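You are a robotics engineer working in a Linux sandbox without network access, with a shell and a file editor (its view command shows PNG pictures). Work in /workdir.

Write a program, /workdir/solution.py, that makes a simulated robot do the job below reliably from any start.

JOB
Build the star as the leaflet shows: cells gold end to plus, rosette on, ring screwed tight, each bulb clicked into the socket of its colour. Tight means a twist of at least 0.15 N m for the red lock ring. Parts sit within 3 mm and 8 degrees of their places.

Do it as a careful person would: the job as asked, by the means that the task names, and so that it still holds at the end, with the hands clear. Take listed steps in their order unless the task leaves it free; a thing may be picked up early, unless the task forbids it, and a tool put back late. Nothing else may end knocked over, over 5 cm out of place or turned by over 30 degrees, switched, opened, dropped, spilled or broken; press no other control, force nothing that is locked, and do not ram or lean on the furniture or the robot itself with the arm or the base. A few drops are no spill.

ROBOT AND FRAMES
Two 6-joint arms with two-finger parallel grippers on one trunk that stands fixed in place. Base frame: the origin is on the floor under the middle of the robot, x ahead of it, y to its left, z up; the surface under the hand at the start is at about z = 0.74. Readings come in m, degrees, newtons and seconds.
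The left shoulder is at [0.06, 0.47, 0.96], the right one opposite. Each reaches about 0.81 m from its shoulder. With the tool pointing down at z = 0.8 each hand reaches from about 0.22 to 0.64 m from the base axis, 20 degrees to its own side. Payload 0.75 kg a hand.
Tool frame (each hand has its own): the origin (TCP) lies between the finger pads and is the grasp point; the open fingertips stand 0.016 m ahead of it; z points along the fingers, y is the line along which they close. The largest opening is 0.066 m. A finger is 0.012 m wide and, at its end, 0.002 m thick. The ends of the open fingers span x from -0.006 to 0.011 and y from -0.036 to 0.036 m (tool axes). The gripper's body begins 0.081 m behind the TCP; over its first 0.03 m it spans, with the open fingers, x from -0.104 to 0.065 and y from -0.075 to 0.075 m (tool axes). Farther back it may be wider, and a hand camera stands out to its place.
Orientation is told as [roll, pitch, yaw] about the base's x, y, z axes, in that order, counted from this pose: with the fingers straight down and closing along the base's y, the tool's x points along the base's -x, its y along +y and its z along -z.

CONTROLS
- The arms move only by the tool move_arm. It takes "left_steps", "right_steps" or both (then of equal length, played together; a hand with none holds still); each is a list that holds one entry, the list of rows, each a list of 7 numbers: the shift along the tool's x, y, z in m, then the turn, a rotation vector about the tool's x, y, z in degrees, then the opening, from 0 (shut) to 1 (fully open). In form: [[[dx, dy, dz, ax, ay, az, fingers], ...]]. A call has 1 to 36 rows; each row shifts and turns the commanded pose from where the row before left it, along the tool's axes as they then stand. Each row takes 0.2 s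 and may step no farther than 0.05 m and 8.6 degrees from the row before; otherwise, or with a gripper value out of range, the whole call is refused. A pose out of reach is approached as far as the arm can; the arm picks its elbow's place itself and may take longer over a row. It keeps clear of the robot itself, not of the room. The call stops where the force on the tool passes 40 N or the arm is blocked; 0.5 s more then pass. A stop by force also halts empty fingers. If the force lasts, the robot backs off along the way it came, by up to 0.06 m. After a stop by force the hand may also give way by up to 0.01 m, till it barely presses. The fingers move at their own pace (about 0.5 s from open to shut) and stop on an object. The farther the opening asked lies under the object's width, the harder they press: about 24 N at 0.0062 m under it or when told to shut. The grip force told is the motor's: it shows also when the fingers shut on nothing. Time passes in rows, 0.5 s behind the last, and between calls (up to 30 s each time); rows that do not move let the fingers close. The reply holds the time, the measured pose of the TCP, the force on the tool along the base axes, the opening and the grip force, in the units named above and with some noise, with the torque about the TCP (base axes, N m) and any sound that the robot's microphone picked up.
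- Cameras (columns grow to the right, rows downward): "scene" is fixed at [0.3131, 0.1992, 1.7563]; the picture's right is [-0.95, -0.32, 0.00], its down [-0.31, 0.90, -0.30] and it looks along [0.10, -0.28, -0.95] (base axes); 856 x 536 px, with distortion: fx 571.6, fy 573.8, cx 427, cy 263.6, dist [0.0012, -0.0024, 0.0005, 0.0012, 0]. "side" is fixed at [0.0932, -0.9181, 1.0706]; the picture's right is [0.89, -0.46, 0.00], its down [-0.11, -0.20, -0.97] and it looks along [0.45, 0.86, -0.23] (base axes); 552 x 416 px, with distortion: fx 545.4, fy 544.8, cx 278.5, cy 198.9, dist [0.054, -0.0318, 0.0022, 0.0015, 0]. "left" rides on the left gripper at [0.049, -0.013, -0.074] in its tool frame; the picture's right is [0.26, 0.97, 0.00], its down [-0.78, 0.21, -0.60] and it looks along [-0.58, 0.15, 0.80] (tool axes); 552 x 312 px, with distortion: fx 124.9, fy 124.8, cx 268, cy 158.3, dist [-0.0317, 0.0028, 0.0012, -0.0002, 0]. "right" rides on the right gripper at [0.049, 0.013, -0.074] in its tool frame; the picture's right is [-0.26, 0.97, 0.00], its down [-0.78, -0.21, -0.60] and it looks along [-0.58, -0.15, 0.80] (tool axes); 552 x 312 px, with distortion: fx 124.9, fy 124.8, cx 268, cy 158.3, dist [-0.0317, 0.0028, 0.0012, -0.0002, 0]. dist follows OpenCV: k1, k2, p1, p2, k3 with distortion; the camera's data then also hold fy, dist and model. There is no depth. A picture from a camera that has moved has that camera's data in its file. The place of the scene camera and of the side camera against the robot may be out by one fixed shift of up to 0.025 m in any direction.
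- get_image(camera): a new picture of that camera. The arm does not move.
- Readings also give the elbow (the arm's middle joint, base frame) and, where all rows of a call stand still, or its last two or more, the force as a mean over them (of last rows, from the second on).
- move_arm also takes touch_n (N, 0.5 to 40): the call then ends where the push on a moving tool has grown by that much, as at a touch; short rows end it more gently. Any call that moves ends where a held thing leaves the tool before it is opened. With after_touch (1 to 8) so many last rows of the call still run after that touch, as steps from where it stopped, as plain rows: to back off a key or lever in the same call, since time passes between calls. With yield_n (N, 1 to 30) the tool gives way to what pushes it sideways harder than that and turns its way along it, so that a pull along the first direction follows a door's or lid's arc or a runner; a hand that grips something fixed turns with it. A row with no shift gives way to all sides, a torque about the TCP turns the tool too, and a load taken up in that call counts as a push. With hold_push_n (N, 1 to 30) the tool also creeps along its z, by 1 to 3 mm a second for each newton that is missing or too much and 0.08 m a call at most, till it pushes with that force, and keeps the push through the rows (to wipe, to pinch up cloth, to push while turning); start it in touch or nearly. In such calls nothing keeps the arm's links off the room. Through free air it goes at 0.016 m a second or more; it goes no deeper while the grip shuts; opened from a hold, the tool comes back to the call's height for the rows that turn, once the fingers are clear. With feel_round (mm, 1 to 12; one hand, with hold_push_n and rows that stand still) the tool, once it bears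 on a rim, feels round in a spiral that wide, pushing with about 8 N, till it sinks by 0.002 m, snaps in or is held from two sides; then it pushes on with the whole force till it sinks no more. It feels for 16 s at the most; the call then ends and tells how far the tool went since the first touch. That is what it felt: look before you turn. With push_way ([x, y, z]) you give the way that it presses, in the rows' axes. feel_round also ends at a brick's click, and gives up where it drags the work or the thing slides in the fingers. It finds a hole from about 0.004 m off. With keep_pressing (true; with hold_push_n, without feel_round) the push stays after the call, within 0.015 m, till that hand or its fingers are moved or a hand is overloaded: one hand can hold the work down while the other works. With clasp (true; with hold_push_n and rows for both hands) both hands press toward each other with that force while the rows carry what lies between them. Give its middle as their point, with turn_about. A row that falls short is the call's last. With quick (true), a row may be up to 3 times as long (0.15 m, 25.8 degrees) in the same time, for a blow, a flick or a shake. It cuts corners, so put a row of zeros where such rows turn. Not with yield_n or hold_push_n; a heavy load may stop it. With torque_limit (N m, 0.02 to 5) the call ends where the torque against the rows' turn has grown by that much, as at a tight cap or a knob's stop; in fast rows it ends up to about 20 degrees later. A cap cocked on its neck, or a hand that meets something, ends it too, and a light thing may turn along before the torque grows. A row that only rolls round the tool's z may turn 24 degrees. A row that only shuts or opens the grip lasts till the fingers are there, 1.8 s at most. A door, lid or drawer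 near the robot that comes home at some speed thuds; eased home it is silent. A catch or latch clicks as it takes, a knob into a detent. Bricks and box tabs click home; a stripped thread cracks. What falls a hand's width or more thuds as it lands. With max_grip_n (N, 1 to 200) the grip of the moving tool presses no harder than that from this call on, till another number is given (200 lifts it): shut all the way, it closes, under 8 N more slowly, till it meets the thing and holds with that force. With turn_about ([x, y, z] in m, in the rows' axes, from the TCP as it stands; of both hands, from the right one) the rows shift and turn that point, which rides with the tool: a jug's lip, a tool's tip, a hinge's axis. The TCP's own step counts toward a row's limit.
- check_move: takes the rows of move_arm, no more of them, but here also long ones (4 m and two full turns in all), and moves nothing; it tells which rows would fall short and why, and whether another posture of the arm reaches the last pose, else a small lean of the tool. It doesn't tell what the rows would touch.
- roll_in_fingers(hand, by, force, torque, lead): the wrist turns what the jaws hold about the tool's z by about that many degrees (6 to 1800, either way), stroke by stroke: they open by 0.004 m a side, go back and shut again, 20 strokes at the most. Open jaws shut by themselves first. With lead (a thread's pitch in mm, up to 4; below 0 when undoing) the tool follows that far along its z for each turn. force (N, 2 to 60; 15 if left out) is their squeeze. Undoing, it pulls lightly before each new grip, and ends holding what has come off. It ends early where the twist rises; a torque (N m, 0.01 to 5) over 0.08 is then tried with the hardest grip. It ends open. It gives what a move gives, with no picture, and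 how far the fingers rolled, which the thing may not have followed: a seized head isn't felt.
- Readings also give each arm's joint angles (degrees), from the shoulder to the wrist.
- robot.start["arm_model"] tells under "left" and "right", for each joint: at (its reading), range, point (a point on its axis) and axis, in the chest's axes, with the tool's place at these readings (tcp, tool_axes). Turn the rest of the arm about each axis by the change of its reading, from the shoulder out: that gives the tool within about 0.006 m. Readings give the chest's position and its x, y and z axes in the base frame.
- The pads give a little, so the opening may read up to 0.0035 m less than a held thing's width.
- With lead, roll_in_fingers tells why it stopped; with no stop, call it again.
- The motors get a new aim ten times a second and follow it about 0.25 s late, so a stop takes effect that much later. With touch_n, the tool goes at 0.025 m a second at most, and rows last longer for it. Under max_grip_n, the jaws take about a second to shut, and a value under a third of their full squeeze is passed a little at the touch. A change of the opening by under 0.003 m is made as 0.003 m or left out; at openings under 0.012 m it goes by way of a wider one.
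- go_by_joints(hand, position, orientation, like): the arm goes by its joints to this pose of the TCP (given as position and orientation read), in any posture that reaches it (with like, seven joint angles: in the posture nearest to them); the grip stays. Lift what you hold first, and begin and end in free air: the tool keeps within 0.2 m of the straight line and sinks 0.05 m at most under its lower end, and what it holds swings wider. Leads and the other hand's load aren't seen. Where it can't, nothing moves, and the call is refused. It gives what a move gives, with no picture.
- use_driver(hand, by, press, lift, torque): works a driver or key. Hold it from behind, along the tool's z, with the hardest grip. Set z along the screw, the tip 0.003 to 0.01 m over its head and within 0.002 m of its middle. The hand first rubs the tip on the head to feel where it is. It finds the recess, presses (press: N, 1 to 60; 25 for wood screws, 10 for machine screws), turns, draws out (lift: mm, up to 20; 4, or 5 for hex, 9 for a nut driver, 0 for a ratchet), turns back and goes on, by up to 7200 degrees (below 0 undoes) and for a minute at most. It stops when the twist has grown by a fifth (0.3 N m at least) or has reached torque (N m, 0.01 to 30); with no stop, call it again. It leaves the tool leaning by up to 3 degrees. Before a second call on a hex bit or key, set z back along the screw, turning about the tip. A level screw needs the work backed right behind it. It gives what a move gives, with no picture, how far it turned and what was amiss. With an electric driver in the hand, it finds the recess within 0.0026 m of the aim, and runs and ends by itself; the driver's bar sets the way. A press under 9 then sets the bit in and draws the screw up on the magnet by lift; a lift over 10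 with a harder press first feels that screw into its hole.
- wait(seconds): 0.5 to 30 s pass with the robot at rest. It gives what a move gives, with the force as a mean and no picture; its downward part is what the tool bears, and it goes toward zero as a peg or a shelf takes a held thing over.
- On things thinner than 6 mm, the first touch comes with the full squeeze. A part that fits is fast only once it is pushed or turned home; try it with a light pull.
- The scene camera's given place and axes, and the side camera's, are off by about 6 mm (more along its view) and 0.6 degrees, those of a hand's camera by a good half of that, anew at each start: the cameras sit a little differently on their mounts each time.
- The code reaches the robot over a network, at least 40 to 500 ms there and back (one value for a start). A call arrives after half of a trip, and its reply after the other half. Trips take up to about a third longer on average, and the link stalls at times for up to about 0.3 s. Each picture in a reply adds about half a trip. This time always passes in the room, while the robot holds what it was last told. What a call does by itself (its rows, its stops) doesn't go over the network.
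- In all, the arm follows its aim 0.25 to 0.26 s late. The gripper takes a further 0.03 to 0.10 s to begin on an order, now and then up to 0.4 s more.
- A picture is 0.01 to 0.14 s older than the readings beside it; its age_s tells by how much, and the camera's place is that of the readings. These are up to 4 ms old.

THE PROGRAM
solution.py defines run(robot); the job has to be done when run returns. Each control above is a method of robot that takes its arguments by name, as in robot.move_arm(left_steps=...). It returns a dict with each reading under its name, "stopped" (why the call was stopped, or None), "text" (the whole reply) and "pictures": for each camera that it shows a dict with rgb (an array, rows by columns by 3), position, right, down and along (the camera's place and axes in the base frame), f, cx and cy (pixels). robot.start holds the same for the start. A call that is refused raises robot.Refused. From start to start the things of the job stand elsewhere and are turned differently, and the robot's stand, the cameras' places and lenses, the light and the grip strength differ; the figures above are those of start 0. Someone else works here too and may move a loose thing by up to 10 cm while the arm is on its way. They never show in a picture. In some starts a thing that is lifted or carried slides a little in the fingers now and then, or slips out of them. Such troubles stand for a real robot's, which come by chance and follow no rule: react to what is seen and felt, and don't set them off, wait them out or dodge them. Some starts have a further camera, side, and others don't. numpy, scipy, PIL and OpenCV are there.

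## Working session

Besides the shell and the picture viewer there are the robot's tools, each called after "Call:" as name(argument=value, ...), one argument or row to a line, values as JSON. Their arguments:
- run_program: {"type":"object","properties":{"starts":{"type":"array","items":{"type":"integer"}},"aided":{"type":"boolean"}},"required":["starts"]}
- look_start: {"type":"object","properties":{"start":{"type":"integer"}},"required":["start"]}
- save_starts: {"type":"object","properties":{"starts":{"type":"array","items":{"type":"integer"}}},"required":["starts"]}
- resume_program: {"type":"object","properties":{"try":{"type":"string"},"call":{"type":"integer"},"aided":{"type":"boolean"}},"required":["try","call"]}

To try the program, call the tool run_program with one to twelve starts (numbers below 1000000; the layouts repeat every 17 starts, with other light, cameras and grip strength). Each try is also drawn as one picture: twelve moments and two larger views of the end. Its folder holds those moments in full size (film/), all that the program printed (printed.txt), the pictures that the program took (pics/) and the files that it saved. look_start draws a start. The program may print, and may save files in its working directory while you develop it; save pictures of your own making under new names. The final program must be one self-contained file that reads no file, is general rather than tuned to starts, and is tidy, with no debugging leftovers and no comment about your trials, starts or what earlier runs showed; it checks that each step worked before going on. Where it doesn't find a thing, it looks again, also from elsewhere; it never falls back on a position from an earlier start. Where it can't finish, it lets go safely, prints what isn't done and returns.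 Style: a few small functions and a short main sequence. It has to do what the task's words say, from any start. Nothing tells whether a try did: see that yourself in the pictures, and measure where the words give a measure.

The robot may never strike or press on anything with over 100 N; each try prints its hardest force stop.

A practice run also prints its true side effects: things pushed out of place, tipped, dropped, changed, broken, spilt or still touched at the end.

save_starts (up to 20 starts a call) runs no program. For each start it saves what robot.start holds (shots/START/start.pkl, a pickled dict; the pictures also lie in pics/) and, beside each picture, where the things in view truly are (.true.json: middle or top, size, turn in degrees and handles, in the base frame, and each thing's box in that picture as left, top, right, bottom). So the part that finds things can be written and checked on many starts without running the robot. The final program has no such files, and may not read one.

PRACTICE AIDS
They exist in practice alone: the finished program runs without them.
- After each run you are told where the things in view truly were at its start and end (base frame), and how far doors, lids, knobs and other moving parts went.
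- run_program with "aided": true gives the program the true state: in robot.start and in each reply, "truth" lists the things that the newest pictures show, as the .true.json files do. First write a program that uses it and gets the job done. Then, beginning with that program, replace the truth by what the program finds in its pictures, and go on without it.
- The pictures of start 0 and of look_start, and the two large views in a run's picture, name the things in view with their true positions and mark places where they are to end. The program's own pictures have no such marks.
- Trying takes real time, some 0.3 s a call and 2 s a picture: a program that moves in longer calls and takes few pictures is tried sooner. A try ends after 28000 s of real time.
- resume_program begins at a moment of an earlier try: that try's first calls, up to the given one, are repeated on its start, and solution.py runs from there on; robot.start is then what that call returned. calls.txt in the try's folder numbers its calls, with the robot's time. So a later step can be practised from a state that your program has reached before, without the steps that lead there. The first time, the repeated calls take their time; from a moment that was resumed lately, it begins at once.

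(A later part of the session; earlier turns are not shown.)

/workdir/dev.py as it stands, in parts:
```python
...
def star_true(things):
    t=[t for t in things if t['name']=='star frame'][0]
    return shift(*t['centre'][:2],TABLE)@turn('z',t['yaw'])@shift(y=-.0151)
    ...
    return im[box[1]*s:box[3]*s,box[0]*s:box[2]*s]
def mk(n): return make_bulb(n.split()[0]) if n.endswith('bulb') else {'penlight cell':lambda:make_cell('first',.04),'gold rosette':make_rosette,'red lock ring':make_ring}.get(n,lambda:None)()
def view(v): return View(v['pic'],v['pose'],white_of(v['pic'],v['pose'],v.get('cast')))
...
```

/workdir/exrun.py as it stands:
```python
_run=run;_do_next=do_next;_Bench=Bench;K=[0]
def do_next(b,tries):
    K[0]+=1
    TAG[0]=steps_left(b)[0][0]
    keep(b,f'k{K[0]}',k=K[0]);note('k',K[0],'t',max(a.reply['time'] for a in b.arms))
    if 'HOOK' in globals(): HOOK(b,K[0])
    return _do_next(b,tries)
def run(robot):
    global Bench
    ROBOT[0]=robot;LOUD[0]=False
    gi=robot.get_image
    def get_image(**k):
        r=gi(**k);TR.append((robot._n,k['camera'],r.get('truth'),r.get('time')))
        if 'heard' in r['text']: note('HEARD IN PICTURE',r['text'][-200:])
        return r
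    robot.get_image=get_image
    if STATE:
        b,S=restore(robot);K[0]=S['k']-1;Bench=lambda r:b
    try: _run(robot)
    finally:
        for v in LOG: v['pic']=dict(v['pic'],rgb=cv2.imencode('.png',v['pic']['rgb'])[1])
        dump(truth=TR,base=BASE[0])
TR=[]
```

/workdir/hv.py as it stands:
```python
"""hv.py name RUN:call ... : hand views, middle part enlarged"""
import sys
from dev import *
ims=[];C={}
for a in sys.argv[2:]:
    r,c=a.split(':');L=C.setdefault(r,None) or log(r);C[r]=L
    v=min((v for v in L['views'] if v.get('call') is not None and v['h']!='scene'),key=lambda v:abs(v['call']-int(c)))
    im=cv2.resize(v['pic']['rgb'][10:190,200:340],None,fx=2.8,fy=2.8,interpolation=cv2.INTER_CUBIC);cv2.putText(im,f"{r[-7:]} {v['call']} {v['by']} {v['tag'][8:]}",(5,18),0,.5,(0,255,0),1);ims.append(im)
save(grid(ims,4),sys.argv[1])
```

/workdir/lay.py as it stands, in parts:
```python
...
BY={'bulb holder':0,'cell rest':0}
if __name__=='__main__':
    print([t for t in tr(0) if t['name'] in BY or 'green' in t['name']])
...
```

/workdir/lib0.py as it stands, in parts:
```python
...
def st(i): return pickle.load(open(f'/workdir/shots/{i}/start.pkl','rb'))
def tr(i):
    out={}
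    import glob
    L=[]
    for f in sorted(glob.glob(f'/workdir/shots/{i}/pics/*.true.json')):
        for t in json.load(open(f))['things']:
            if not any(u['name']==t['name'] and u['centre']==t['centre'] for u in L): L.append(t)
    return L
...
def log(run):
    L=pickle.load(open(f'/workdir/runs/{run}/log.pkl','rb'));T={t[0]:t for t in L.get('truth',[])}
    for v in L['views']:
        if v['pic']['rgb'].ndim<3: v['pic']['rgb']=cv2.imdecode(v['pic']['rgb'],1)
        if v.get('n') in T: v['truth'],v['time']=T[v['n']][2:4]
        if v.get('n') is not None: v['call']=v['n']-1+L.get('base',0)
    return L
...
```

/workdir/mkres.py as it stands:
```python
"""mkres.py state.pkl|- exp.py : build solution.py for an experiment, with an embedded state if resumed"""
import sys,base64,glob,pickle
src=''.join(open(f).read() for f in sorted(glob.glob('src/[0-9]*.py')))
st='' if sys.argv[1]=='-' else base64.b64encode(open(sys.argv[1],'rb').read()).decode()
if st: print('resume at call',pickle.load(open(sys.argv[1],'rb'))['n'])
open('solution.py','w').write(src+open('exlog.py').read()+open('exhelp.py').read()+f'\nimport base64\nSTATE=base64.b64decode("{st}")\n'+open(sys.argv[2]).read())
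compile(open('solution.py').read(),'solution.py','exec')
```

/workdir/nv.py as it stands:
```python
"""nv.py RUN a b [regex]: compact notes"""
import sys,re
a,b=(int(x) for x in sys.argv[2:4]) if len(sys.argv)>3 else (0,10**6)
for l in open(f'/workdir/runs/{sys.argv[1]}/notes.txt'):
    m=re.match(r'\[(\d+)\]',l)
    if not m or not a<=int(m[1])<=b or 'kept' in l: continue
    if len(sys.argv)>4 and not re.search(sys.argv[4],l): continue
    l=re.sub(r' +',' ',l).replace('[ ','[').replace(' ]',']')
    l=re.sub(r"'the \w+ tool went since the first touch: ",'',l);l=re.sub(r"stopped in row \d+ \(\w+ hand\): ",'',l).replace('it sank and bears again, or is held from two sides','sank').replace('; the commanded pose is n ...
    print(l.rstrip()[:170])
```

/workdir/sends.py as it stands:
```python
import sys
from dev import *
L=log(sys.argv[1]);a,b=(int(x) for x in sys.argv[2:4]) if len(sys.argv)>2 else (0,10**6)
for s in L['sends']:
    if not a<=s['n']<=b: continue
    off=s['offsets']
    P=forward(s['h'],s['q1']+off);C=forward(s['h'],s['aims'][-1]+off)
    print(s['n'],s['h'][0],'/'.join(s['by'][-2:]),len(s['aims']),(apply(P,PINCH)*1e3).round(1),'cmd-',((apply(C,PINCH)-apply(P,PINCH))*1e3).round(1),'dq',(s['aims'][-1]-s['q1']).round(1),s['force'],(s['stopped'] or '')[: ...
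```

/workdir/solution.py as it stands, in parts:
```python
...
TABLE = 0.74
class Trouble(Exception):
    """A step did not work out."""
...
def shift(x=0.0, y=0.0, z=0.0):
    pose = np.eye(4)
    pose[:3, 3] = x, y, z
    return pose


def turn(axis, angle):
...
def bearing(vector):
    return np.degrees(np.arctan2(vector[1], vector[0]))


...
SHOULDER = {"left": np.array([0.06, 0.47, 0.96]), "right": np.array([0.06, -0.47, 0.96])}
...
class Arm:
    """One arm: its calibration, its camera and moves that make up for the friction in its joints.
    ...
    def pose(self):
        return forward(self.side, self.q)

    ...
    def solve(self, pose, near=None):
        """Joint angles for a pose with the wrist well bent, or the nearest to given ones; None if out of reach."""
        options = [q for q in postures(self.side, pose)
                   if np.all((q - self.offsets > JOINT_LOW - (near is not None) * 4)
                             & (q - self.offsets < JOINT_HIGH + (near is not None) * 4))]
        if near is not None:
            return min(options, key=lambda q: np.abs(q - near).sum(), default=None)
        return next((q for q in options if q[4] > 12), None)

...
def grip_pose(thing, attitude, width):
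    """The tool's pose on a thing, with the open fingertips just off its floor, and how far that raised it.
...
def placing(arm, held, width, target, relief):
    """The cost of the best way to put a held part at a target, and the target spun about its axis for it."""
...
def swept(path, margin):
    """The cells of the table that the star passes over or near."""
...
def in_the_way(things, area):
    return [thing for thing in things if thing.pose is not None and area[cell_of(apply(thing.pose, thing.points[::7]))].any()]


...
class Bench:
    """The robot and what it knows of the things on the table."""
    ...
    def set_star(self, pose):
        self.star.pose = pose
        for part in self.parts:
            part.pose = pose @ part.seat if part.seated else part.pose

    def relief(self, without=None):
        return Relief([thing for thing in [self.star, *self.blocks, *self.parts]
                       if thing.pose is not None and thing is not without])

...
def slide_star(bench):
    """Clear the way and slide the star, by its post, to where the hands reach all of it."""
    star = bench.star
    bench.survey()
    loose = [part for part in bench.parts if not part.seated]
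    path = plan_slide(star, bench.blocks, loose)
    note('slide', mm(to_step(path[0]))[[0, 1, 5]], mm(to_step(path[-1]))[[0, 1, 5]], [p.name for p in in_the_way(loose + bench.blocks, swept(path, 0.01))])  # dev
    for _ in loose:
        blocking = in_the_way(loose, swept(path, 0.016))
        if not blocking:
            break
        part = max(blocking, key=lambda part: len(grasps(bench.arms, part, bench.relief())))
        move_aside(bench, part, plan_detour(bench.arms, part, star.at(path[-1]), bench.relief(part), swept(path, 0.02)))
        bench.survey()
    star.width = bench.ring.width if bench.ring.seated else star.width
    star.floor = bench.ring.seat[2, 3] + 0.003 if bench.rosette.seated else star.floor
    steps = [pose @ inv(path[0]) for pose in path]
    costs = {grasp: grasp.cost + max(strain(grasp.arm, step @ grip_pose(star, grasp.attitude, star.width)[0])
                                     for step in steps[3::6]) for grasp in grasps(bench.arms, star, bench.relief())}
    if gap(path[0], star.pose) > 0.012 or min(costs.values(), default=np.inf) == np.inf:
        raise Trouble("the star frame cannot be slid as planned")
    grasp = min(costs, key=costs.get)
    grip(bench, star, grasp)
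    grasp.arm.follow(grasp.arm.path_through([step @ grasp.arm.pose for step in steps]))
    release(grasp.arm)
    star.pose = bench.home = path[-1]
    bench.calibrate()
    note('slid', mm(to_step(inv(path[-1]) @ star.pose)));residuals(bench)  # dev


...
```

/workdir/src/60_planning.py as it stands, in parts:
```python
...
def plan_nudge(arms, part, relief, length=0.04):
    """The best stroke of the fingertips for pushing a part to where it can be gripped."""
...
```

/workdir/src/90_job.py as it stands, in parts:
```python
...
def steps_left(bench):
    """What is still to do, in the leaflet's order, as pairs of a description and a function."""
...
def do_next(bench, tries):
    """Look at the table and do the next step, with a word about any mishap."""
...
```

```bash
cd /workdir; cat > build.py <<'EOF'
"""build.py: final solution.py (dev lines stripped) into the given file, with a check of names"""
import glob,sys,ast,builtins,symtable,re
src=''.join(l for f in sorted(glob.glob('src/[0-9]*.py')) for l in open(f) if not l.rstrip().endswith('# dev'))
out=sys.argv[1] if len(sys.argv)>1 else 'final.py'
open(out,'w').write(src);top=symtable.symtable(src,out,'exec')
defined={s.get_name() for s in top.get_symbols() if s.is_assigned() or s.is_imported() or s.is_namespace()}
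used=set()
def walk(t):
    for s in t.get_symbols():
        if s.is_referenced() and (s.is_global() or t is top):
            used.add(s.get_name())
            if s.get_name() not in defined and not hasattr(builtins,s.get_name()): print('UNDEFINED',s.get_name(),'in',t.get_name())
        if t is not top and t.get_type()=='function' and s.is_local() and not s.is_referenced() and s.get_name() not in('_','self','.0') and not any(s.get_name() in [x.get_name() for x in c.get_symbols() if x.is_free()] for c in t.get_children()): print('unused local',s.get_name(),'in',t.get_name())
    for c in t.get_children(): walk(c)
walk(top);print('unused globals',defined-used-{'run'})
tree=ast.parse(src);attrs=[n for n in ast.walk(tree) if isinstance(n,ast.Attribute)]
loads={n.attr for n in attrs if isinstance(n.ctx,ast.Load)}
print('unread attrs',{n.attr for n in attrs if isinstance(n.ctx,ast.Store)}-loads)
print('unused methods',{f.name for c in ast.walk(tree) if isinstance(c,ast.ClassDef) for f in c.body if isinstance(f,ast.FunctionDef)}-loads-{'__init__'})
print(len(src.splitlines()),'lines; longest',max(map(len,src.splitlines())),'; over 120:',sum(len(l)>120 for l in src.splitlines()))
EOF
python3 build.py
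cat > simplan.py <<'EOF'
import sys,time
from dev import *
import dev
G=dev.__dict__
def fake(i):
    class R: start=st(0);Refused=KeyError
    b=Bench(R);T=tr(i);b.star.pose=star_true(T);b.stars=[1]
    for k in b.blocks:
        t=[t for t in T if t['name']==k.name]
        if t: k.pose=shift(*t[0]['centre'][:2],TABLE)@turn('z',t[0]['yaw'])
    cells=[t for t in T if t['name']=='penlight cell']
    for p in b.parts:
        t=cells.pop() if 'cell' in p.name else ([t for t in T if p.name in t['name']] or [None])[0]
        if t is None: t=dict(centre=[.6,.45,.746],yaw=0,tilt=95)
        c=t['centre']
        if p.bore: p.pose=shift(*c[:2],TABLE)
        elif 'cell' in p.name: p.pose=shift(*c)@turn('z',t['yaw'])@turn('y',90)
        elif t['tilt']==0: p.pose=shift(*c)
        else: p.pose=shift(*c[:2])@turn('z',t['yaw']+77)@p.rests[1]
    return b
OUT=[]
def note(*a): pass
G['note']=note;G['residuals']=lambda b:None
Bench.survey=Bench.calibrate=lambda self:None
def pick(b,p,g): g.arm.load=p;g.arm.g=g
def lay_down(b,a,rest): OUT.append(f'{a.load.name[:3]}>{a.side[0]}({rest[0,3]:.2f},{rest[1,3]:.2f})');a.load.pose=rest
def push_home(b,a):
    p=a.load;g=a.g;held=inv(grip_pose(p,g.attitude,g.width)[0])@p.pose
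    c=placing(a,held,g.width,b.star.pose@p.seat,b.relief(p))[0];OUT.append(f'[{p.name[:3]} {a.side[0]}{g.attitude[1]} {g.cost:.0f}+{c:.0f}]'.replace(' ','_'))
def check_seat(b,p,v): p.seated=True;b.set_star(b.star.pose)
def grip(b,t,g): OUT.append(f'STAR {g.arm.side[0]}{g.attitude[:2]}');g.arm.read_q=g.arm.solve(grip_pose(t,g.attitude,g.width)[0])
def nudge(b,p):
    cost,arm,tool,way=plan_nudge(b.arms,p,b.relief(p));OUT.append(f'NUDGE {p.name[:3]} {cost:.0f}')
    if arm is None: raise Trouble('out of reach')
    p.pose=shift(*way/norm(way)*.04)@p.pose
def tighten(b): b.tight=True
Arm.look=lambda s:None;Arm.follow=lambda s,p:None
G.update(pick=pick,lay_down=lay_down,push_home=push_home,check_seat=check_seat,grip=grip,release=lambda a:None,nudge=nudge,tighten=tighten,let_go=lambda b:None)
def play(b):
    tries=Counter()
    while steps_left(b) and max(tries.values(),default=0)<12:
        h=b.home;do_next(b,tries)
        if b.home is not h: h=b.home;OUT.append(f'->({h[0,3]:.3f},{h[1,3]:.3f},{(bearing(h[:,0])+18-bearing(SHOULDER["right"]-h[:3,3])+36)%72-36:.0f}) blocks:{len(in_the_way(b.blocks,swept([h],.003)))}')
    return [n for n,_ in steps_left(b)]
if __name__=='__main__':
  for i in map(int,sys.argv[1:]):
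    b=fake(i);OUT.clear();t0=time.time();left=play(b)
    print(i,f'{time.time()-t0:.0f}s',' '.join(OUT),left or '',flush=True)
EOF
(OMP_NUM_THREADS=1 timeout 560 python3 simplan.py 0 1 2 3 4 5 6 7 8 > sp_a.txt 2>&1 &) ; OMP_NUM_THREADS=1 timeout 560 python3 simplan.py 9 10 11 12 13 14 15 16 > sp_b.txt 2>&1; sleep 5; cat sp_a.txt sp_b.txt
```

```text
unused local point in jacobian
unused local here in jacobian
unused local k in genexpr
unused local k in genexpr
unused local eye in lambda
unused local eye in lambda
unused local step in revolve
unused local step in block
unused local eye in lambda
unused local along in stencils
unused local across in stencils
unused local hsv in spot
unused local masks in spot
unused local step in send
unused local force in bear
unused local poses in misses
unused local cost in free_rests
unused local able in plan_detour
unused local late in glide
unused local turn_late in glide
unused local way in glide
unused local swing in glide
unused local area in in_the_way
unused local without in relief
unused local cost in nudge
unused globals set()
unread attrs set()
unused methods set()
1549 lines; longest 126 ; over 120: 13
0 34s STAR r(60, 35) ->(0.405,0.010,-8) blocks:0 fir>l(0.25,-0.04) [fir_r30_3+2] [sec_l0_2+1] [ros_l45_4+1] [rin_l0_1+0] [whi_r-35_1+1] gre>r(0.41,-0.20) [gre_r-35_2+1] yel>r(0.45,-0.20) [yel_r-40_2+1] [blu_r-40_2+1] [red_r-35_1+1] ora>r(0.49,-0.52) [ora_r-40_2+1] 
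1 26s whi>l(0.29,0.16) ora>r(0.49,-0.44) STAR l(320, 25) ->(0.405,0.025,8) blocks:0 [fir_l0_2+1] [sec_l15_3+1] [ros_l15_1+0] [rin_l0_1+0] [whi_l-30_2+1] [red_r-40_2+3] [yel_r-40_2+1] [ora_r-40_3+1] gre>r(0.49,-0.44) [gre_r-40_3+1] blu>r(0.49,-0.40) [blu_r-40_2+1] 
2 9s STAR r(20, 25) ->(0.405,0.010,8) blocks:0 [fir_l-15_3+1] [sec_l-15_3+2] [ros_l25_2+0] [rin_l0_1+0] [whi_r-40_2+1] [gre_r-40_2+2] [blu_r-40_3+1] yel>r(0.49,-0.40) [yel_r-40_3+1] [ora_r-40_2+1] [red_r-40_2+1] 
3 8s STAR r(20, 15) ->(0.405,0.010,8) blocks:0 [fir_l-15_3+1] [sec_l0_2+1] [ros_l35_2+0] [rin_l0_1+0] whi>r(0.41,-0.20) [whi_r-40_2+1] [gre_r-40_2+2] [blu_r-40_2+1] [yel_r-40_2+1] [ora_r-35_2+1] [red_r-35_1+1] 
4 12s STAR r(20, 25) ->(0.405,-0.005,0) blocks:0 [fir_l0_2+1] [sec_l-35_3+2] [ros_l25_1+0] [rin_l0_1+0] [whi_r-35_2+1] [red_r-35_2+1] [ora_r-35_1+1] yel>r(0.37,-0.20) [yel_r-40_2+1] blu>r(0.37,-0.20) [blu_r-40_3+1] [gre_r-35_2+1] 
5 22s blu>r(0.37,-0.20) gre>r(0.49,-0.48) sec>l(0.53,0.48) STAR l(340, 25) ->(0.405,0.025,8) blocks:0 [fir_l0_2+1] [sec_l15_3+1] [ros_l0_1+0] [rin_l15_1+0] whi>r(0.49,-0.40) [whi_r-40_2+1] [blu_r-40_2+3] [ora_r-40_2+1] [gre_r-40_3+1] [red_r-35_1+1] [yel_r-40_4+1] 
6 39s blu>r(0.41,-0.24) sec>l(0.29,0.16) STAR r(40, 25) ->(0.405,0.010,-0) blocks:0 fir>l(0.25,-0.04) [fir_r30_3+3] [sec_l0_2+1] [ros_l25_1+0] [rin_l0_1+0] whi>r(0.37,-0.16) [whi_r15_2+2] yel>r(0.53,-0.52) [yel_r-40_2+1] [gre_r-35_2+3] red>r(0.49,-0.52) [red_r-40_2+1] [blu_r-40_3+1] [ora_r-35_3+1] 
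7 28s gre>r(0.37,-0.44) sec>r(0.41,-0.32) STAR r(40, 35) ->(0.390,0.010,8) blocks:0 fir>l(0.45,0.28) [fir_l0_2+1] [sec_r0_2+1] [ros_l35_2+0] [rin_l0_1+0] whi>r(0.41,-0.20) [whi_r-40_2+1] [red_r-35_1+2] [yel_r-40_2+2] ora>r(0.41,-0.20) [ora_r-40_3+1] [gre_r-35_2+1] [blu_r-40_2+1] 
9 25s whi>l(0.49,0.48) blu>r(0.49,-0.40) sec>l(0.29,0.16) STAR l(0, 35) ->(0.405,0.025,8) blocks:0 [fir_l0_2+1] [sec_l-15_3+1] [ros_l15_1+0] [rin_l0_1+0] [whi_l15_2+2] [blu_r-30_2+3] ora>r(0.49,-0.40) [ora_r-40_2+1] [gre_r-30_4+2] [red_r-35_1+1] yel>r(0.37,-0.20) [yel_r-40_2+1] 
10 31s STAR r(40, 25) ->(0.405,0.010,0) blocks:0 [fir_l0_3+3] sec>r(0.33,0.12) [sec_l0_2+1] [ros_l35_2+0] [rin_l0_1+0] [whi_r-40_2+1] [gre_r-40_2+1] [blu_r-40_2+1] ora>r(0.45,-0.24) [ora_r-40_2+1] [yel_r-30_1+2] red>r(0.41,-0.20) [red_r-40_2+1] 
11 21s yel>r(0.37,-0.28) red>r(0.53,-0.48) sec>r(0.25,-0.08) STAR l(320, 35) ->(0.405,0.010,-0) blocks:0 [fir_l15_3+1] [sec_r15_3+1] [ros_l25_1+0] [rin_l0_1+0] [whi_r-40_2+1] [red_r-40_2+1] [yel_r-40_2+1] [ora_r0_1+0] gre>r(0.49,-0.48) [gre_r-40_3+1] [blu_r-30_1+2] 
12 38s gre>r(0.37,-0.40) ora>r(0.37,-0.52) sec>l(0.45,0.28) STAR r(40, 25) ->(0.390,0.010,8) blocks:0 fir>l(0.25,-0.04) [fir_r30_3+3] [sec_l0_2+1] [ros_l25_2+0] [rin_l0_1+0] [whi_r-40_3+1] [yel_r-40_2+1] [gre_r-40_2+1] [red_r-40_2+1] [blu_r-40_2+1] [ora_r30_3+1] 
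13 24s red>r(0.37,-0.20) sec>l(0.29,0.16) STAR r(60, 35) ->(0.405,0.010,-0) blocks:0 [fir_l15_3+1] [sec_l0_3+1] [ros_l25_1+0] [rin_l0_1+0] whi>r(0.49,-0.48) [whi_r-40_2+1] [red_r-40_3+1] [yel_r-40_3+1] ora>r(0.53,-0.48) [ora_r-40_2+1] gre>r(0.37,-0.20) [gre_r-40_3+1] [blu_r-30_2+2] 
14 21s blu>r(0.41,-0.16) sec>l(0.29,0.16) STAR l(320, 35) ->(0.405,0.010,-0) blocks:0 [fir_l15_3+1] [sec_l0_3+1] [ros_l15_1+0] [rin_l0_1+0] whi>r(0.49,-0.48) [whi_r-40_3+1] [red_r-35_1+2] [yel_r-40_3+1] ora>r(0.49,-0.48) [ora_r-40_3+1] gre>r(0.49,-0.48) [gre_r-40_2+1] [blu_r-40_2+1] 
15 29s blu>r(0.41,-0.24) gre>r(0.49,-0.44) ora>r(0.53,-0.52) sec>l(0.53,0.32) STAR l(320, 35) ->(0.420,-0.020,8) blocks:0 [fir_l15_3+1] [sec_l15_3+1] [ros_l35_2+0] [rin_l15_1+0] [whi_r-35_1+1] [red_r-35_1+2] [yel_r-35_1+1] [ora_r-40_2+1] [gre_r-40_2+1] [blu_r-40_2+1] 
16 10s gre>r(0.37,-0.24) STAR l(320, 25) ->(0.405,0.010,-8) blocks:0 fir>l(0.53,0.44) [fir_l-15_3+1] [sec_l0_2+1] [ros_l0_1+0] [rin_l0_1+0] [whi_r30_1+2] [yel_r-40_3+1] [red_r-35_2+1] [gre_r-40_2+1] [ora_r-40_2+1] [blu_r-35_3+1] 
```

```bash
cd /workdir; tail -1 sp_a.txt; python3 mkres.py - exrun.py
```

```text
8 29s blu>r(0.49,-0.40) ora>r(0.49,-0.52) sec>r(0.41,-0.16) STAR l(340, 35) ->(0.405,0.025,8) blocks:0 [fir_l0_2+1] [sec_r0_2+1] [ros_l25_1+0] [rin_l15_1+0] whi>r(0.41,-0.32) [whi_r-40_3+1] [ora_r-40_3+3] [red_r-40_2+1] [blu_r-40_3+1] yel>r(0.49,-0.44) [yel_r-40_3+1] [gre_r-40_2+1] 
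```

Call:
run_program(
  starts=[10,11,12,13,14,15,16],
  aided=true,
)

```text
start 10: the program ran to its end; ended at 911 s after 456 calls; force stops 0; side effects: none; picture: runs/037_start10/film.png
truly, at the start (base frame, m): star frame middle [0.587, -0.104, 0.771], turned 86.0 degrees; gold rosette middle [0.655, 0.167, 0.746], turned 112.0 degrees; green bulb middle [0.596, -0.563, 0.751], turned 175.0 degrees; white bulb middle [0.417, -0.583, 0.751], turned 166.0 degrees; red bulb middle [0.745, -0.375, 0.751], turned -25.0 degrees; orange bulb middle [0.282, -0.368, 0.751], turned 159.0 degrees; blue bulb middle [0.405, -0.316, 0.751], turned -31.0 degrees; yellow bulb middle [0.38, -0.205, 0.751], turned -25.0 degrees; penlight cell middle [0.375, -0.123, 0.747], turned 34.0 degrees; penlight cell middle [0.614, 0.29, 0.747], turned -56.0 degrees; red lock ring middle [0.499, 0.36, 0.746], turned -167.0 degrees; bulb holder middle [0.51, -0.4, 0.749], turned -90.0 degrees
truly, at the end (base frame, m): star frame middle [0.388, 0.005, 0.771], turned 84.0 degrees; gold rosette middle [0.402, 0.004, 0.783], turned -2.0 degrees; green bulb middle [0.486, -0.071, 0.787], turned -47.0 degrees; white bulb middle [0.402, 0.004, 0.822], turned -34.0 degrees; red bulb middle [0.291, 0.015, 0.787], turned -33.0 degrees; orange bulb middle [0.378, 0.113, 0.787], turned -121.0 degrees; blue bulb middle [0.499, 0.06, 0.787], turned -69.0 degrees; yellow bulb middle [0.357, -0.099, 0.787], turned -47.0 degrees; penlight cell middle [0.362, 0.008, 0.765], turned 85.0 degrees; penlight cell middle [0.442, 0.0, 0.765], turned 84.0 degrees; red lock ring middle [0.402, 0.004, 0.796], turned 28.0 degrees; bulb holder middle [0.51, -0.4, 0.749], turned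 -90.0 degrees
While trying to fit the second cell: the second cell is not where it was.
The star is built.

start 11: the program ran to its end; ended at 759 s after 359 calls; force stops 0; side effects: none; picture: runs/037_start11/film.png
truly, at the start (base frame, m): star frame middle [0.577, 0.005, 0.771], turned -89.0 degrees; gold rosette middle [0.681, 0.298, 0.746], turned 36.0 degrees; green bulb middle [0.647, -0.479, 0.751], turned -46.0 degrees; white bulb middle [0.314, -0.362, 0.751], turned 12.0 degrees; red bulb middle [0.604, -0.178, 0.751], turned 33.0 degrees; orange bulb middle [0.536, -0.215, 0.777], turned -91.0 degrees; blue bulb middle [0.391, -0.19, 0.751], turned -63.0 degrees; yellow bulb middle [0.304, -0.122, 0.751], turned -34.0 degrees; penlight cell middle [0.39, -0.044, 0.747], turned 122.0 degrees; penlight cell middle [0.464, 0.316, 0.747], turned 81.0 degrees; red lock ring middle [0.46, 0.406, 0.746], turned 42.0 degrees; bulb holder middle [0.504, -0.284, 0.749], turned -91.0 degrees; cell rest middle [0.473, 0.239, 0.744], turned -65.0 degrees
truly, at the end (base frame, m): star frame middle [0.423, 0.019, 0.771], turned -77.0 degrees; gold rosette middle [0.41, 0.017, 0.783], turned -27.0 degrees; green bulb middle [0.647, -0.479, 0.751], turned -46.0 degrees; white bulb middle [0.314, -0.362, 0.751], turned 12.0 degrees; red bulb middle [0.378, -0.281, 0.751], turned 165.0 degrees; orange bulb middle [0.536, -0.215, 0.777], turned -91.0 degrees; blue bulb middle [0.391, -0.19, 0.751], turned -63.0 degrees; yellow bulb middle [0.499, -0.478, 0.751], turned 109.0 degrees; penlight cell middle [0.371, 0.007, 0.765], turned -77.0 degrees; penlight cell middle [0.449, 0.025, 0.766], turned -78.0 degrees; red lock ring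 middle [0.46, 0.406, 0.746], turned 42.0 degrees
While trying to slide the star into reach: the second cell is not where it was.
While trying to fit the rosette: the rosette is not fast on its seat.
While trying to fit the rosette: the rosette is not where it was.
While trying to fit the rosette: the rosette is not where it was.
While trying to fit the rosette: the rosette is not where it was.
While trying to fit the rosette: the rosette is not where it was.
While trying to fit the rosette: the rosette is not where it was.
While trying to fit the rosette: the rosette is not where it was.
While trying to fit the rosette: the rosette is not where it was.
While trying to fit the rosette: the rosette is not where it was.
While trying to fit the rosette: the rosette is not where it was.
While trying to fit the rosette: the rosette is not where it was.
While trying to fit the rosette: the rosette is not where it was.
Not done: fit the rosette, fit the ring, tighten the ring, fit the white bulb, fit the yellow bulb, fit the red bulb, fit the green bulb, fit the orange bulb, fit the blue bulb.

start 12: the program ran to its end; ended at 957 s after 513 calls; force stops 0; side effects: none; picture: runs/037_start12/film.png
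truly, at the start (base frame, m): star frame middle [0.598, -0.082, 0.771], turned -89.0 degrees; gold rosette middle [0.647, 0.168, 0.746], turned 175.0 degrees; green bulb middle [0.322, -0.064, 0.751], turned -179.0 degrees; white bulb middle [0.689, -0.307, 0.751], turned 66.0 degrees; red bulb middle [0.513, -0.277, 0.751], turned 78.0 degrees; orange bulb middle [0.385, -0.171, 0.751], turned 135.0 degrees; blue bulb middle [0.313, -0.216, 0.751], turned -146.0 degrees; yellow bulb middle [0.387, -0.299, 0.751], turned -19.0 degrees; penlight cell middle [0.391, -0.034, 0.747], turned -13.0 degrees; penlight cell middle [0.497, 0.212, 0.747], turned 4.0 degrees; red lock ring middle [0.348, 0.261, 0.746], turned 91.0 degrees; bulb holder middle [0.51, -0.4, 0.749], turned -90.0 degrees; cell rest middle [0.47, 0.14, 0.744], turned -90.0 degrees
truly, at the end (base frame, m): star frame middle [0.42, 0.001, 0.771], turned -125.0 degrees; gold rosette middle [0.408, 0.009, 0.783], turned -149.0 degrees; green bulb middle [0.373, 0.115, 0.787], turned -112.0 degrees; white bulb middle [0.409, 0.009, 0.822], turned -134.0 degrees; red bulb middle [0.5, -0.056, 0.787], turned -65.0 degrees; orange bulb middle [0.375, -0.098, 0.787], turned -164.0 degrees; blue bulb middle [0.297, 0.007, 0.787], turned -35.0 degrees; yellow bulb middle [0.499, 0.076, 0.787], turned 116.0 degrees; penlight cell middle [0.441, -0.014, 0.765], turned -124.0 degrees; penlight cell middle [0.376, 0.032, 0.765], turned -125.0 degrees; red lock ring middle [0.409, 0.009, 0.796], turned 110.0 degrees; bulb holder middle [0.51, -0.4, 0.749], turned -90.0 degrees
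The star is built.

start 13: the program ran to its end; ended at 978 s after 496 calls; force stops 0; side effects: none; picture: runs/037_start13/film.png
truly, at the start (base frame, m): star frame middle [0.599, -0.017, 0.771], turned -97.0 degrees; gold rosette middle [0.665, 0.246, 0.746], turned -159.0 degrees; green bulb middle [0.299, -0.164, 0.751], turned 85.0 degrees; white bulb middle [0.709, -0.24, 0.751], turned -108.0 degrees; red bulb middle [0.36, -0.115, 0.751], turned -174.0 degrees; orange bulb middle [0.632, -0.299, 0.751], turned -44.0 degrees; blue bulb middle [0.62, -0.38, 0.751], turned 136.0 degrees; yellow bulb middle [0.327, -0.278, 0.751], turned 34.0 degrees; penlight cell middle [0.38, 0.008, 0.747], turned -59.0 degrees; penlight cell middle [0.53, 0.41, 0.747], turned 75.0 degrees; red lock ring middle [0.43, 0.329, 0.746], turned 104.0 degrees; cell rest middle [0.47, 0.24, 0.744], turned -90.0 degrees; bulb holder middle [0.51, -0.3, 0.749], turned -90.0 degrees
truly, at the end (base frame, m): star frame middle [0.427, 0.01, 0.771], turned -76.0 degrees; gold rosette middle [0.414, 0.007, 0.783], turned -112.0 degrees; green bulb middle [0.31, 0.049, 0.787], turned -56.0 degrees; white bulb middle [0.414, 0.007, 0.822], turned -141.0 degrees; red bulb middle [0.522, 0.034, 0.787], turned -95.0 degrees; orange bulb middle [0.473, -0.088, 0.787], turned -166.0 degrees; blue bulb middle [0.342, -0.079, 0.787], turned -26.0 degrees; yellow bulb middle [0.422, 0.119, 0.787], turned -138.0 degrees; penlight cell middle [0.375, -0.003, 0.765], turned -75.0 degrees; penlight cell middle [0.453, 0.017, 0.765], turned -77.0 degrees; red lock ring middle [0.414, 0.007, 0.796], turned -175.0 degrees
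The star is built.

start 14: the program ran to its end; ended at 913 s after 526 calls; force stops 0; side effects: none; picture: runs/037_start14/film.png
truly, at the start (base frame, m): star frame middle [0.612, 0.025, 0.771], turned -93.0 degrees; gold rosette middle [0.652, 0.343, 0.746], turned -121.0 degrees; green bulb middle [0.708, -0.254, 0.751], turned -23.0 degrees; white bulb middle [0.613, -0.218, 0.751], turned -96.0 degrees; red bulb middle [0.389, -0.256, 0.751], turned -85.0 degrees; orange bulb middle [0.371, -0.321, 0.751], turned 95.0 degrees; blue bulb middle [0.351, -0.127, 0.751], turned -1.0 degrees; yellow bulb middle [0.373, -0.416, 0.751], turned 70.0 degrees; penlight cell middle [0.407, 0.087, 0.747], turned 144.0 degrees; penlight cell middle [0.529, 0.325, 0.747], turned 87.0 degrees; red lock ring middle [0.331, 0.251, 0.746], turned -152.0 degrees; cell rest middle [0.47, 0.24, 0.744], turned -90.0 degrees; bulb holder middle [0.51, -0.3, 0.749], turned -90.0 degrees
truly, at the end (base frame, m): star frame middle [0.413, 0.012, 0.771], turned -72.0 degrees; gold rosette middle [0.4, 0.008, 0.783], turned -169.0 degrees; green bulb middle [0.293, 0.042, 0.787], turned -57.0 degrees; white bulb middle [0.4, 0.008, 0.822], turned -168.0 degrees; red bulb middle [0.506, 0.043, 0.787], turned -84.0 degrees; orange bulb middle [0.466, -0.082, 0.787], turned -129.0 degrees; blue bulb middle [0.334, -0.083, 0.787], turned -50.0 degrees; yellow bulb middle [0.399, 0.12, 0.787], turned -101.0 degrees; penlight cell middle [0.437, 0.021, 0.765], turned -72.0 degrees; penlight cell middle [0.361, -0.004, 0.765], turned -72.0 degrees; red lock ring middle [0.4, 0.008, 0.796], turned -54.0 degrees
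The star is built.

start 15: the program ran to its end; ended at 924 s after 478 calls; force stops 0; side effects: none; picture: runs/037_start15/film.png
truly, at the start (base frame, m): star frame middle [0.655, 0.074, 0.771], turned -91.0 degrees; gold rosette middle [0.74, 0.381, 0.746], turned 141.0 degrees; green bulb middle [0.372, -0.071, 0.751], turned -97.0 degrees; white bulb middle [0.411, -0.363, 0.751], turned -74.0 degrees; red bulb middle [0.589, -0.412, 0.751], turned -179.0 degrees; orange bulb middle [0.452, -0.061, 0.751], turned -88.0 degrees; blue bulb middle [0.402, -0.144, 0.751], turned -129.0 degrees; yellow bulb middle [0.456, -0.302, 0.751], turned -32.0 degrees; penlight cell middle [0.469, 0.103, 0.747], turned -102.0 degrees; penlight cell middle [0.457, 0.258, 0.753], turned 40.0 degrees; red lock ring middle [0.492, 0.423, 0.746], turned 108.0 degrees; cell rest middle [0.441, 0.214, 0.744], turned -125.0 degrees; bulb holder middle [0.56, -0.25, 0.749], turned -90.0 degrees
truly, at the end (base frame, m): star frame middle [0.434, 0.002, 0.771], turned -93.0 degrees; gold rosette middle [0.42, 0.003, 0.783], turned 17.0 degrees; green bulb middle [0.332, 0.073, 0.787], turned -56.0 degrees; white bulb middle [0.42, 0.003, 0.822], turned -168.0 degrees; red bulb middle [0.532, -0.002, 0.787], turned -77.0 degrees; orange bulb middle [0.449, -0.105, 0.787], turned -33.0 degrees; blue bulb middle [0.326, -0.059, 0.787], turned -41.0 degrees; yellow bulb middle [0.459, 0.108, 0.787], turned -134.0 degrees; penlight cell middle [0.46, 0.001, 0.766], turned -93.0 degrees; penlight cell middle [0.38, 0.005, 0.766], turned -93.0 degrees; red lock ring middle [0.42, 0.003, 0.796], turned -168.0 degrees
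The star is built.

start 16: the program ran to its end; ended at 800 s after 413 calls; force stops 0; side effects: none; picture: runs/037_start16/film.png
truly, at the start (base frame, m): star frame middle [0.574, 0.05, 0.771], turned -90.0 degrees; gold rosette middle [0.617, 0.322, 0.746], turned 94.0 degrees; green bulb middle [0.377, -0.067, 0.751], turned 116.0 degrees; white bulb middle [0.629, -0.18, 0.751], turned 145.0 degrees; red bulb middle [0.554, -0.412, 0.751], turned -137.0 degrees; orange bulb middle [0.481, -0.437, 0.751], turned 139.0 degrees; blue bulb middle [0.678, -0.26, 0.751], turned 126.0 degrees; yellow bulb middle [0.402, -0.136, 0.751], turned 133.0 degrees; penlight cell middle [0.396, 0.182, 0.747], turned 71.0 degrees; penlight cell middle [0.719, 0.431, 0.747], turned -97.0 degrees; red lock ring middle [0.41, 0.409, 0.746], turned -108.0 degrees; cell rest middle [0.47, 0.29, 0.744], turned -90.0 degrees; bulb holder middle [0.51, -0.25, 0.749], turned -90.0 degrees
truly, at the end (base frame, m): star frame middle [0.433, 0.011, 0.771], turned -74.0 degrees; gold rosette middle [0.42, 0.007, 0.783], turned 68.0 degrees; green bulb middle [0.315, 0.046, 0.787], turned -67.0 degrees; white bulb middle [0.42, 0.007, 0.822], turned -134.0 degrees; red bulb middle [0.528, 0.037, 0.787], turned -79.0 degrees; orange bulb middle [0.482, -0.086, 0.787], turned -50.0 degrees; blue bulb middle [0.35, -0.081, 0.787], turned -22.0 degrees; yellow bulb middle [0.424, 0.119, 0.787], turned -136.0 degrees; penlight cell middle [0.458, 0.018, 0.766], turned -75.0 degrees; penlight cell middle [0.381, -0.004, 0.765], turned -73.0 degrees; red lock ring middle [0.42, 0.007, 0.796], turned 55.0 degrees
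The star is built.
```

```bash
cd /workdir; python3 nv.py 037_start11 0 330 | cut -c1-170 | tail -70
```

```text
[183] ===== fit the rosette
[183] plan rosette 1.5
[183] grip rosette left (0, 25, 0) 0.0446 1.2
[186] close rosette 0.88 1.0 [-2.3 1.2 -0.1 -0.3 0.3 0.]
[189] down [-0.3 0.3 -0.7] [-18. 56. 60. 11. 41. -25.] [1.7, -0.8, 4.0]
[192] close rosette 0.57 0.81 [-0.4 0.2 0.1 -0. -1.2 0.]
[192] carry 0.2 [403.6 16.2 775.1]
[194] close rosette 0.4 0.77 [0.1 0. 0.1 -0. 0.2 -0.]
[194] hover [-0.3 0.3 0.3 0. -0.1 0.1]
[197] over [0.5 0.3 28.7] in [1.1 -0.9 22.8]
[200] over [2.7 -0. 28.8] in [2. -1.8 23.6]
[203] over [-1.9 0.7 28.4] in [-0. -0.5 22.2]
[205] pressed [1.8 -3.3 17.] [1.9 -3.8 16.7] [0. 0.1 0. -0.2 -0.2 0.2] False [4.8, -5.3, 13.1] []
[209] close rosette 0.15 0.44 [0.4 0.4 1.7 -0.8 12.5 -0.1]
[209] seat False True False
[209] TROUBLE the rosette is not fast on its seat
[215] k 10 t 458.3
[216] ===== fit the rosette
[219] close rosette 0.19 0.4 [0.2 1.9 6. -1.1 3.7 0.]
[219] seat False True False
[246] plan rosette 1.0
[246] grip rosette left (40, 0, 0) 0.0446 1.0
[249] close rosette 0.1 0.38 [-0.4 -6.5 -3.4 -0.4 0.5 -0.]
[249] TROUBLE the rosette is not where it was
[255] k 11 t 535.7
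[256] ===== fit the rosette
[256] plan rosette 1.0
[256] grip rosette left (180, 0, 0) 0.0446 1.0
[260] close rosette 0.11 0.42 [-0.5 -2.9 -0.2 -0.3 -0.5 0.]
[260] TROUBLE the rosette is not where it was
[267] k 12 t 568.0
[268] ===== fit the rosette
[268] plan rosette 1.0
[268] grip rosette left (200, 0, 0) 0.0446 1.0
[271] close rosette 0.08 0.36 [-0.6 -1.9 -0.6 0.1 -0.1 0.]
[271] TROUBLE the rosette is not where it was
[277] k 13 t 590.0
[278] ===== fit the rosette
[278] plan rosette 1.0
[278] grip rosette left (220, 0, 0) 0.0446 1.0
[281] close rosette 0.13 0.4 [-0.7 0.1 0.6 -0.5 0. -0.]
[281] TROUBLE the rosette is not where it was
[287] k 14 t 612.5
[288] ===== fit the rosette
[288] plan rosette 1.0
[288] grip rosette left (20, 0, 0) 0.0446 1.0
[291] close rosette 0.13 0.36 [-3.9 -6. -0.2 -0.2 0.1 0.]
[291] TROUBLE the rosette is not where it was
[297] k 15 t 632.3
[298] ===== fit the rosette
[298] plan rosette 1.0
[298] grip rosette left (0, 0, 0) 0.0446 1.0
[301] close rosette 0.12 0.33 [-7.1 2.7 -2.1 0.1 -0.2 0.]
[301] TROUBLE the rosette is not where it was
[307] k 16 t 652.1
[308] ===== fit the rosette
[308] plan rosette 1.2
[308] grip rosette left (20, 15, 0) 0.0446 1.1
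[311] close rosette 0.12 0.44 [-3.2 -0.2 3.3 0.5 -0. -0.]
[311] TROUBLE the rosette is not where it was
[317] k 17 t 672.5
[318] ===== fit the rosette
[318] plan rosette 1.2
[318] grip rosette right (20, 15, 0) 0.0446 1.1
[321] close rosette 0.1 0.62 [-1.9 2.9 -0.7 0.5 1.3 -0.1]
[321] TROUBLE the rosette is not where it was
[327] k 18 t 693.2
[328] ===== fit the rosette
[328] plan rosette 1.2
[328] grip rosette right (40, 15, 0) 0.0446 1.1
```

```bash
cd /workdir; python3 mv.py 037_start10 037_start11 037_start12 037_start13 037_start14 037_start15 037_start16; grep -c "HEARD IN" runs/037_start1*/notes.txt
```

```text
037_start10 
037_start11 
037_start12 
037_start13 
037_start14 148-157 star frame 23mm (at cell); 161-170 star frame 21mm (at cell); 364-373 star frame 17mm (at yellow bulb); 374-383 star frame 17mm (at yellow bulb); 437-446 star frame 16mm (at green bulb); 447-456 star frame 16mm (at green bulb)
037_start15 163-172 star frame 22mm (at cell); 173-182 star frame 22mm (at cell)
037_start16 
runs/037_start10/notes.txt:0
runs/037_start11/notes.txt:0
runs/037_start12/notes.txt:0
runs/037_start13/notes.txt:0
runs/037_start14/notes.txt:0
runs/037_start15/notes.txt:0
runs/037_start16/notes.txt:0
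```

```bash
cd /workdir; python3 hv.py h1 037_start11:186 037_start11:192 037_start11:194 037_start11:209 037_start11:219 037_start11:249 037_start11:260 037_start11:271; python3 - <<'EOF'
from dev import *
L=log('037_start11')
for v in L['views']:
    if v.get('call') and 183<=v['call']<=222 and v.get('truth'):
        print(v['call'],v['h'],v['by'],[(t['name'][:6],t['centre'],t['yaw'],t.get('tilt')) for t in v['truth'] if t['name'] in('gold rosette','star frame')])
EOF
python3 sends.py 037_start11 192 209
```

```text
183 scene overview [('star f', [0.424, 0.018, 0.771], -77.0, 0), ('gold r', [0.681, 0.298, 0.746], 36.0, 0)]
186 left approach [('star f', [0.424, 0.018, 0.771], -77.0, 0), ('gold r', [0.681, 0.298, 0.746], 36.0, 0)]
192 left pick [('star f', [0.424, 0.018, 0.771], -77.0, 0), ('gold r', [0.68, 0.298, 0.779], 36.0, 0)]
194 left line_up [('star f', [0.424, 0.018, 0.771], -77.0, 0), ('gold r', [0.411, 0.013, 0.833], -34.0, 1)]
209 left install [('star f', [0.423, 0.019, 0.771], -77.0, 0), ('gold r', [0.411, 0.014, 0.803], -28.0, 25)]
216 scene overview [('star f', [0.423, 0.019, 0.771], -77.0, 0), ('gold r', [0.411, 0.014, 0.803], -28.0, 25)]
219 left approach [('star f', [0.423, 0.019, 0.771], -77.0, 0), ('gold r', [0.411, 0.014, 0.803], -28.0, 25)]
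222 left approach [('star f', [0.423, 0.019, 0.771], -77.0, 0), ('gold r', [0.411, 0.014, 0.803], -28.0, 25)]
192 l travel/follow 18 [404.1  15.8 842.4] cmd- [-0.6 -2.6  4. ] dq [-0.2 -0.2 -0.3 -0.2  0.1  0.2] [2.7, -2.3, 5.0]  4.8
194 l feel_in/descend 1 [403.6  15.4 830.5] cmd- [2.7 0.1 3.2] dq [ 0.2 -0.3  0.1 -0.  -0.5 -0.1] [1.6, -2.6, 4.5]  1.4
195 l feel_in/descend 1 [404.3  16.4 821.1] cmd- [ 2.  -0.9  3.6] dq [ 0.1 -0.3 -0.1  0.1 -0.3 -0.3] [2.3, -3.0, 3.4]  0.9
196 l feel_in/descend 1 [404.8  15.1 815.2] cmd- [-1.1 -1.6  0.4] dq [-0.2 -0.1  0.1 -0.2 -0.3 -0.2] [2.0, -1.5, 6.7]  0.9
197 l feel_in/descend 1 [405.6  16.8 828.3] cmd- [ 7.5 -6.7 33.5] dq [ 0.1 -2.9 -0.7 -0.   0.  -0.1] [0.5, -0.9, -6.5]  1.0
198 l feel_in/descend 1 [406.4  16.  821.2] cmd- [ 0.6 -1.5  3.5] dq [-0.  -0.3 -0.1 -0.2 -0.1  0.3] [2.1, -3.1, 3.9]  0.9
199 l feel_in/descend 1 [405.8  14.3 816. ] cmd- [ 1.4  0.3 -0.3] dq [ 0.1  0.1 -0.   0.1 -0.2  0.3] [0.0, -2.7, 7.2]  0.9
200 l feel_in/descend 1 [402.   16.5 828.2] cmd- [ 2.  -5.3 28.9] dq [-0.1 -3.   0.2 -0.3 -0.  -0.1] [7.9, -9.3, -5.9]  1.0
201 l feel_in/descend 1 [401.9  16.7 820.7] cmd- [ 2.4 -1.3  3.9] dq [ 0.2 -0.3  0.1 -0.4 -0.6  0.2] [0.3, -1.1, 3.3]  1.0
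202 l feel_in/descend 1 [403.7  15.6 814.5] cmd- [-0.8 -1.1  1.1] dq [-0.  -0.2  0.3 -0.6 -0.5  0.4] [1.6, -0.5, 6.7]  0.9
203 l push_home/feel_in 1 [405.6  12.8 809.4] cmd- [ -2.4   1.8 -13.9] dq [-0.   1.3  0.5 -0.4 -1.   0.4] [-2.1, 4.7, 18.9]  0.9
204 l bear/follow 8 [405.6  12.3 809. ] cmd- [-2.8  4.2 -7.1] dq [-0.   0.4  0.3  0.5  0.5 -0.2] [4.8, -5.3, 13.1]  2.3
205 l push_home/release 1 [405.6  12.5 809.5] cmd- [ 4.1 -5.1 16.9] dq [ 0.  -1.4 -0.4 -0.1 -0.2  0.2] [-4.5, 4.8, 0.5]  1.0
206 l release/fingers 1 [406.1  12.7 809.6] cmd- [ 3.6 -5.2 16.8] dq [ 0.  -1.4 -0.3 -0.4 -0.2  0.3] [-2.6, 3.8, -1.4]  1.1
207 l line/follow 5 [405.3  13.7 843.8] cmd- [ 4.7 -8.5 32.6] dq [-0.2 -2.7 -0.9  0.   0.  -0.1] [-0.3, 1.5, -7.0]  1.7
209 l do_next/let_go 1 [405.9  14.1 844.1] cmd- [ 2.3 -4.8 17.7] dq [-0.1 -1.6 -0.3 -0.3 -0.2  0.2] [-0.8, 2.3, -2.1]  1.4
```

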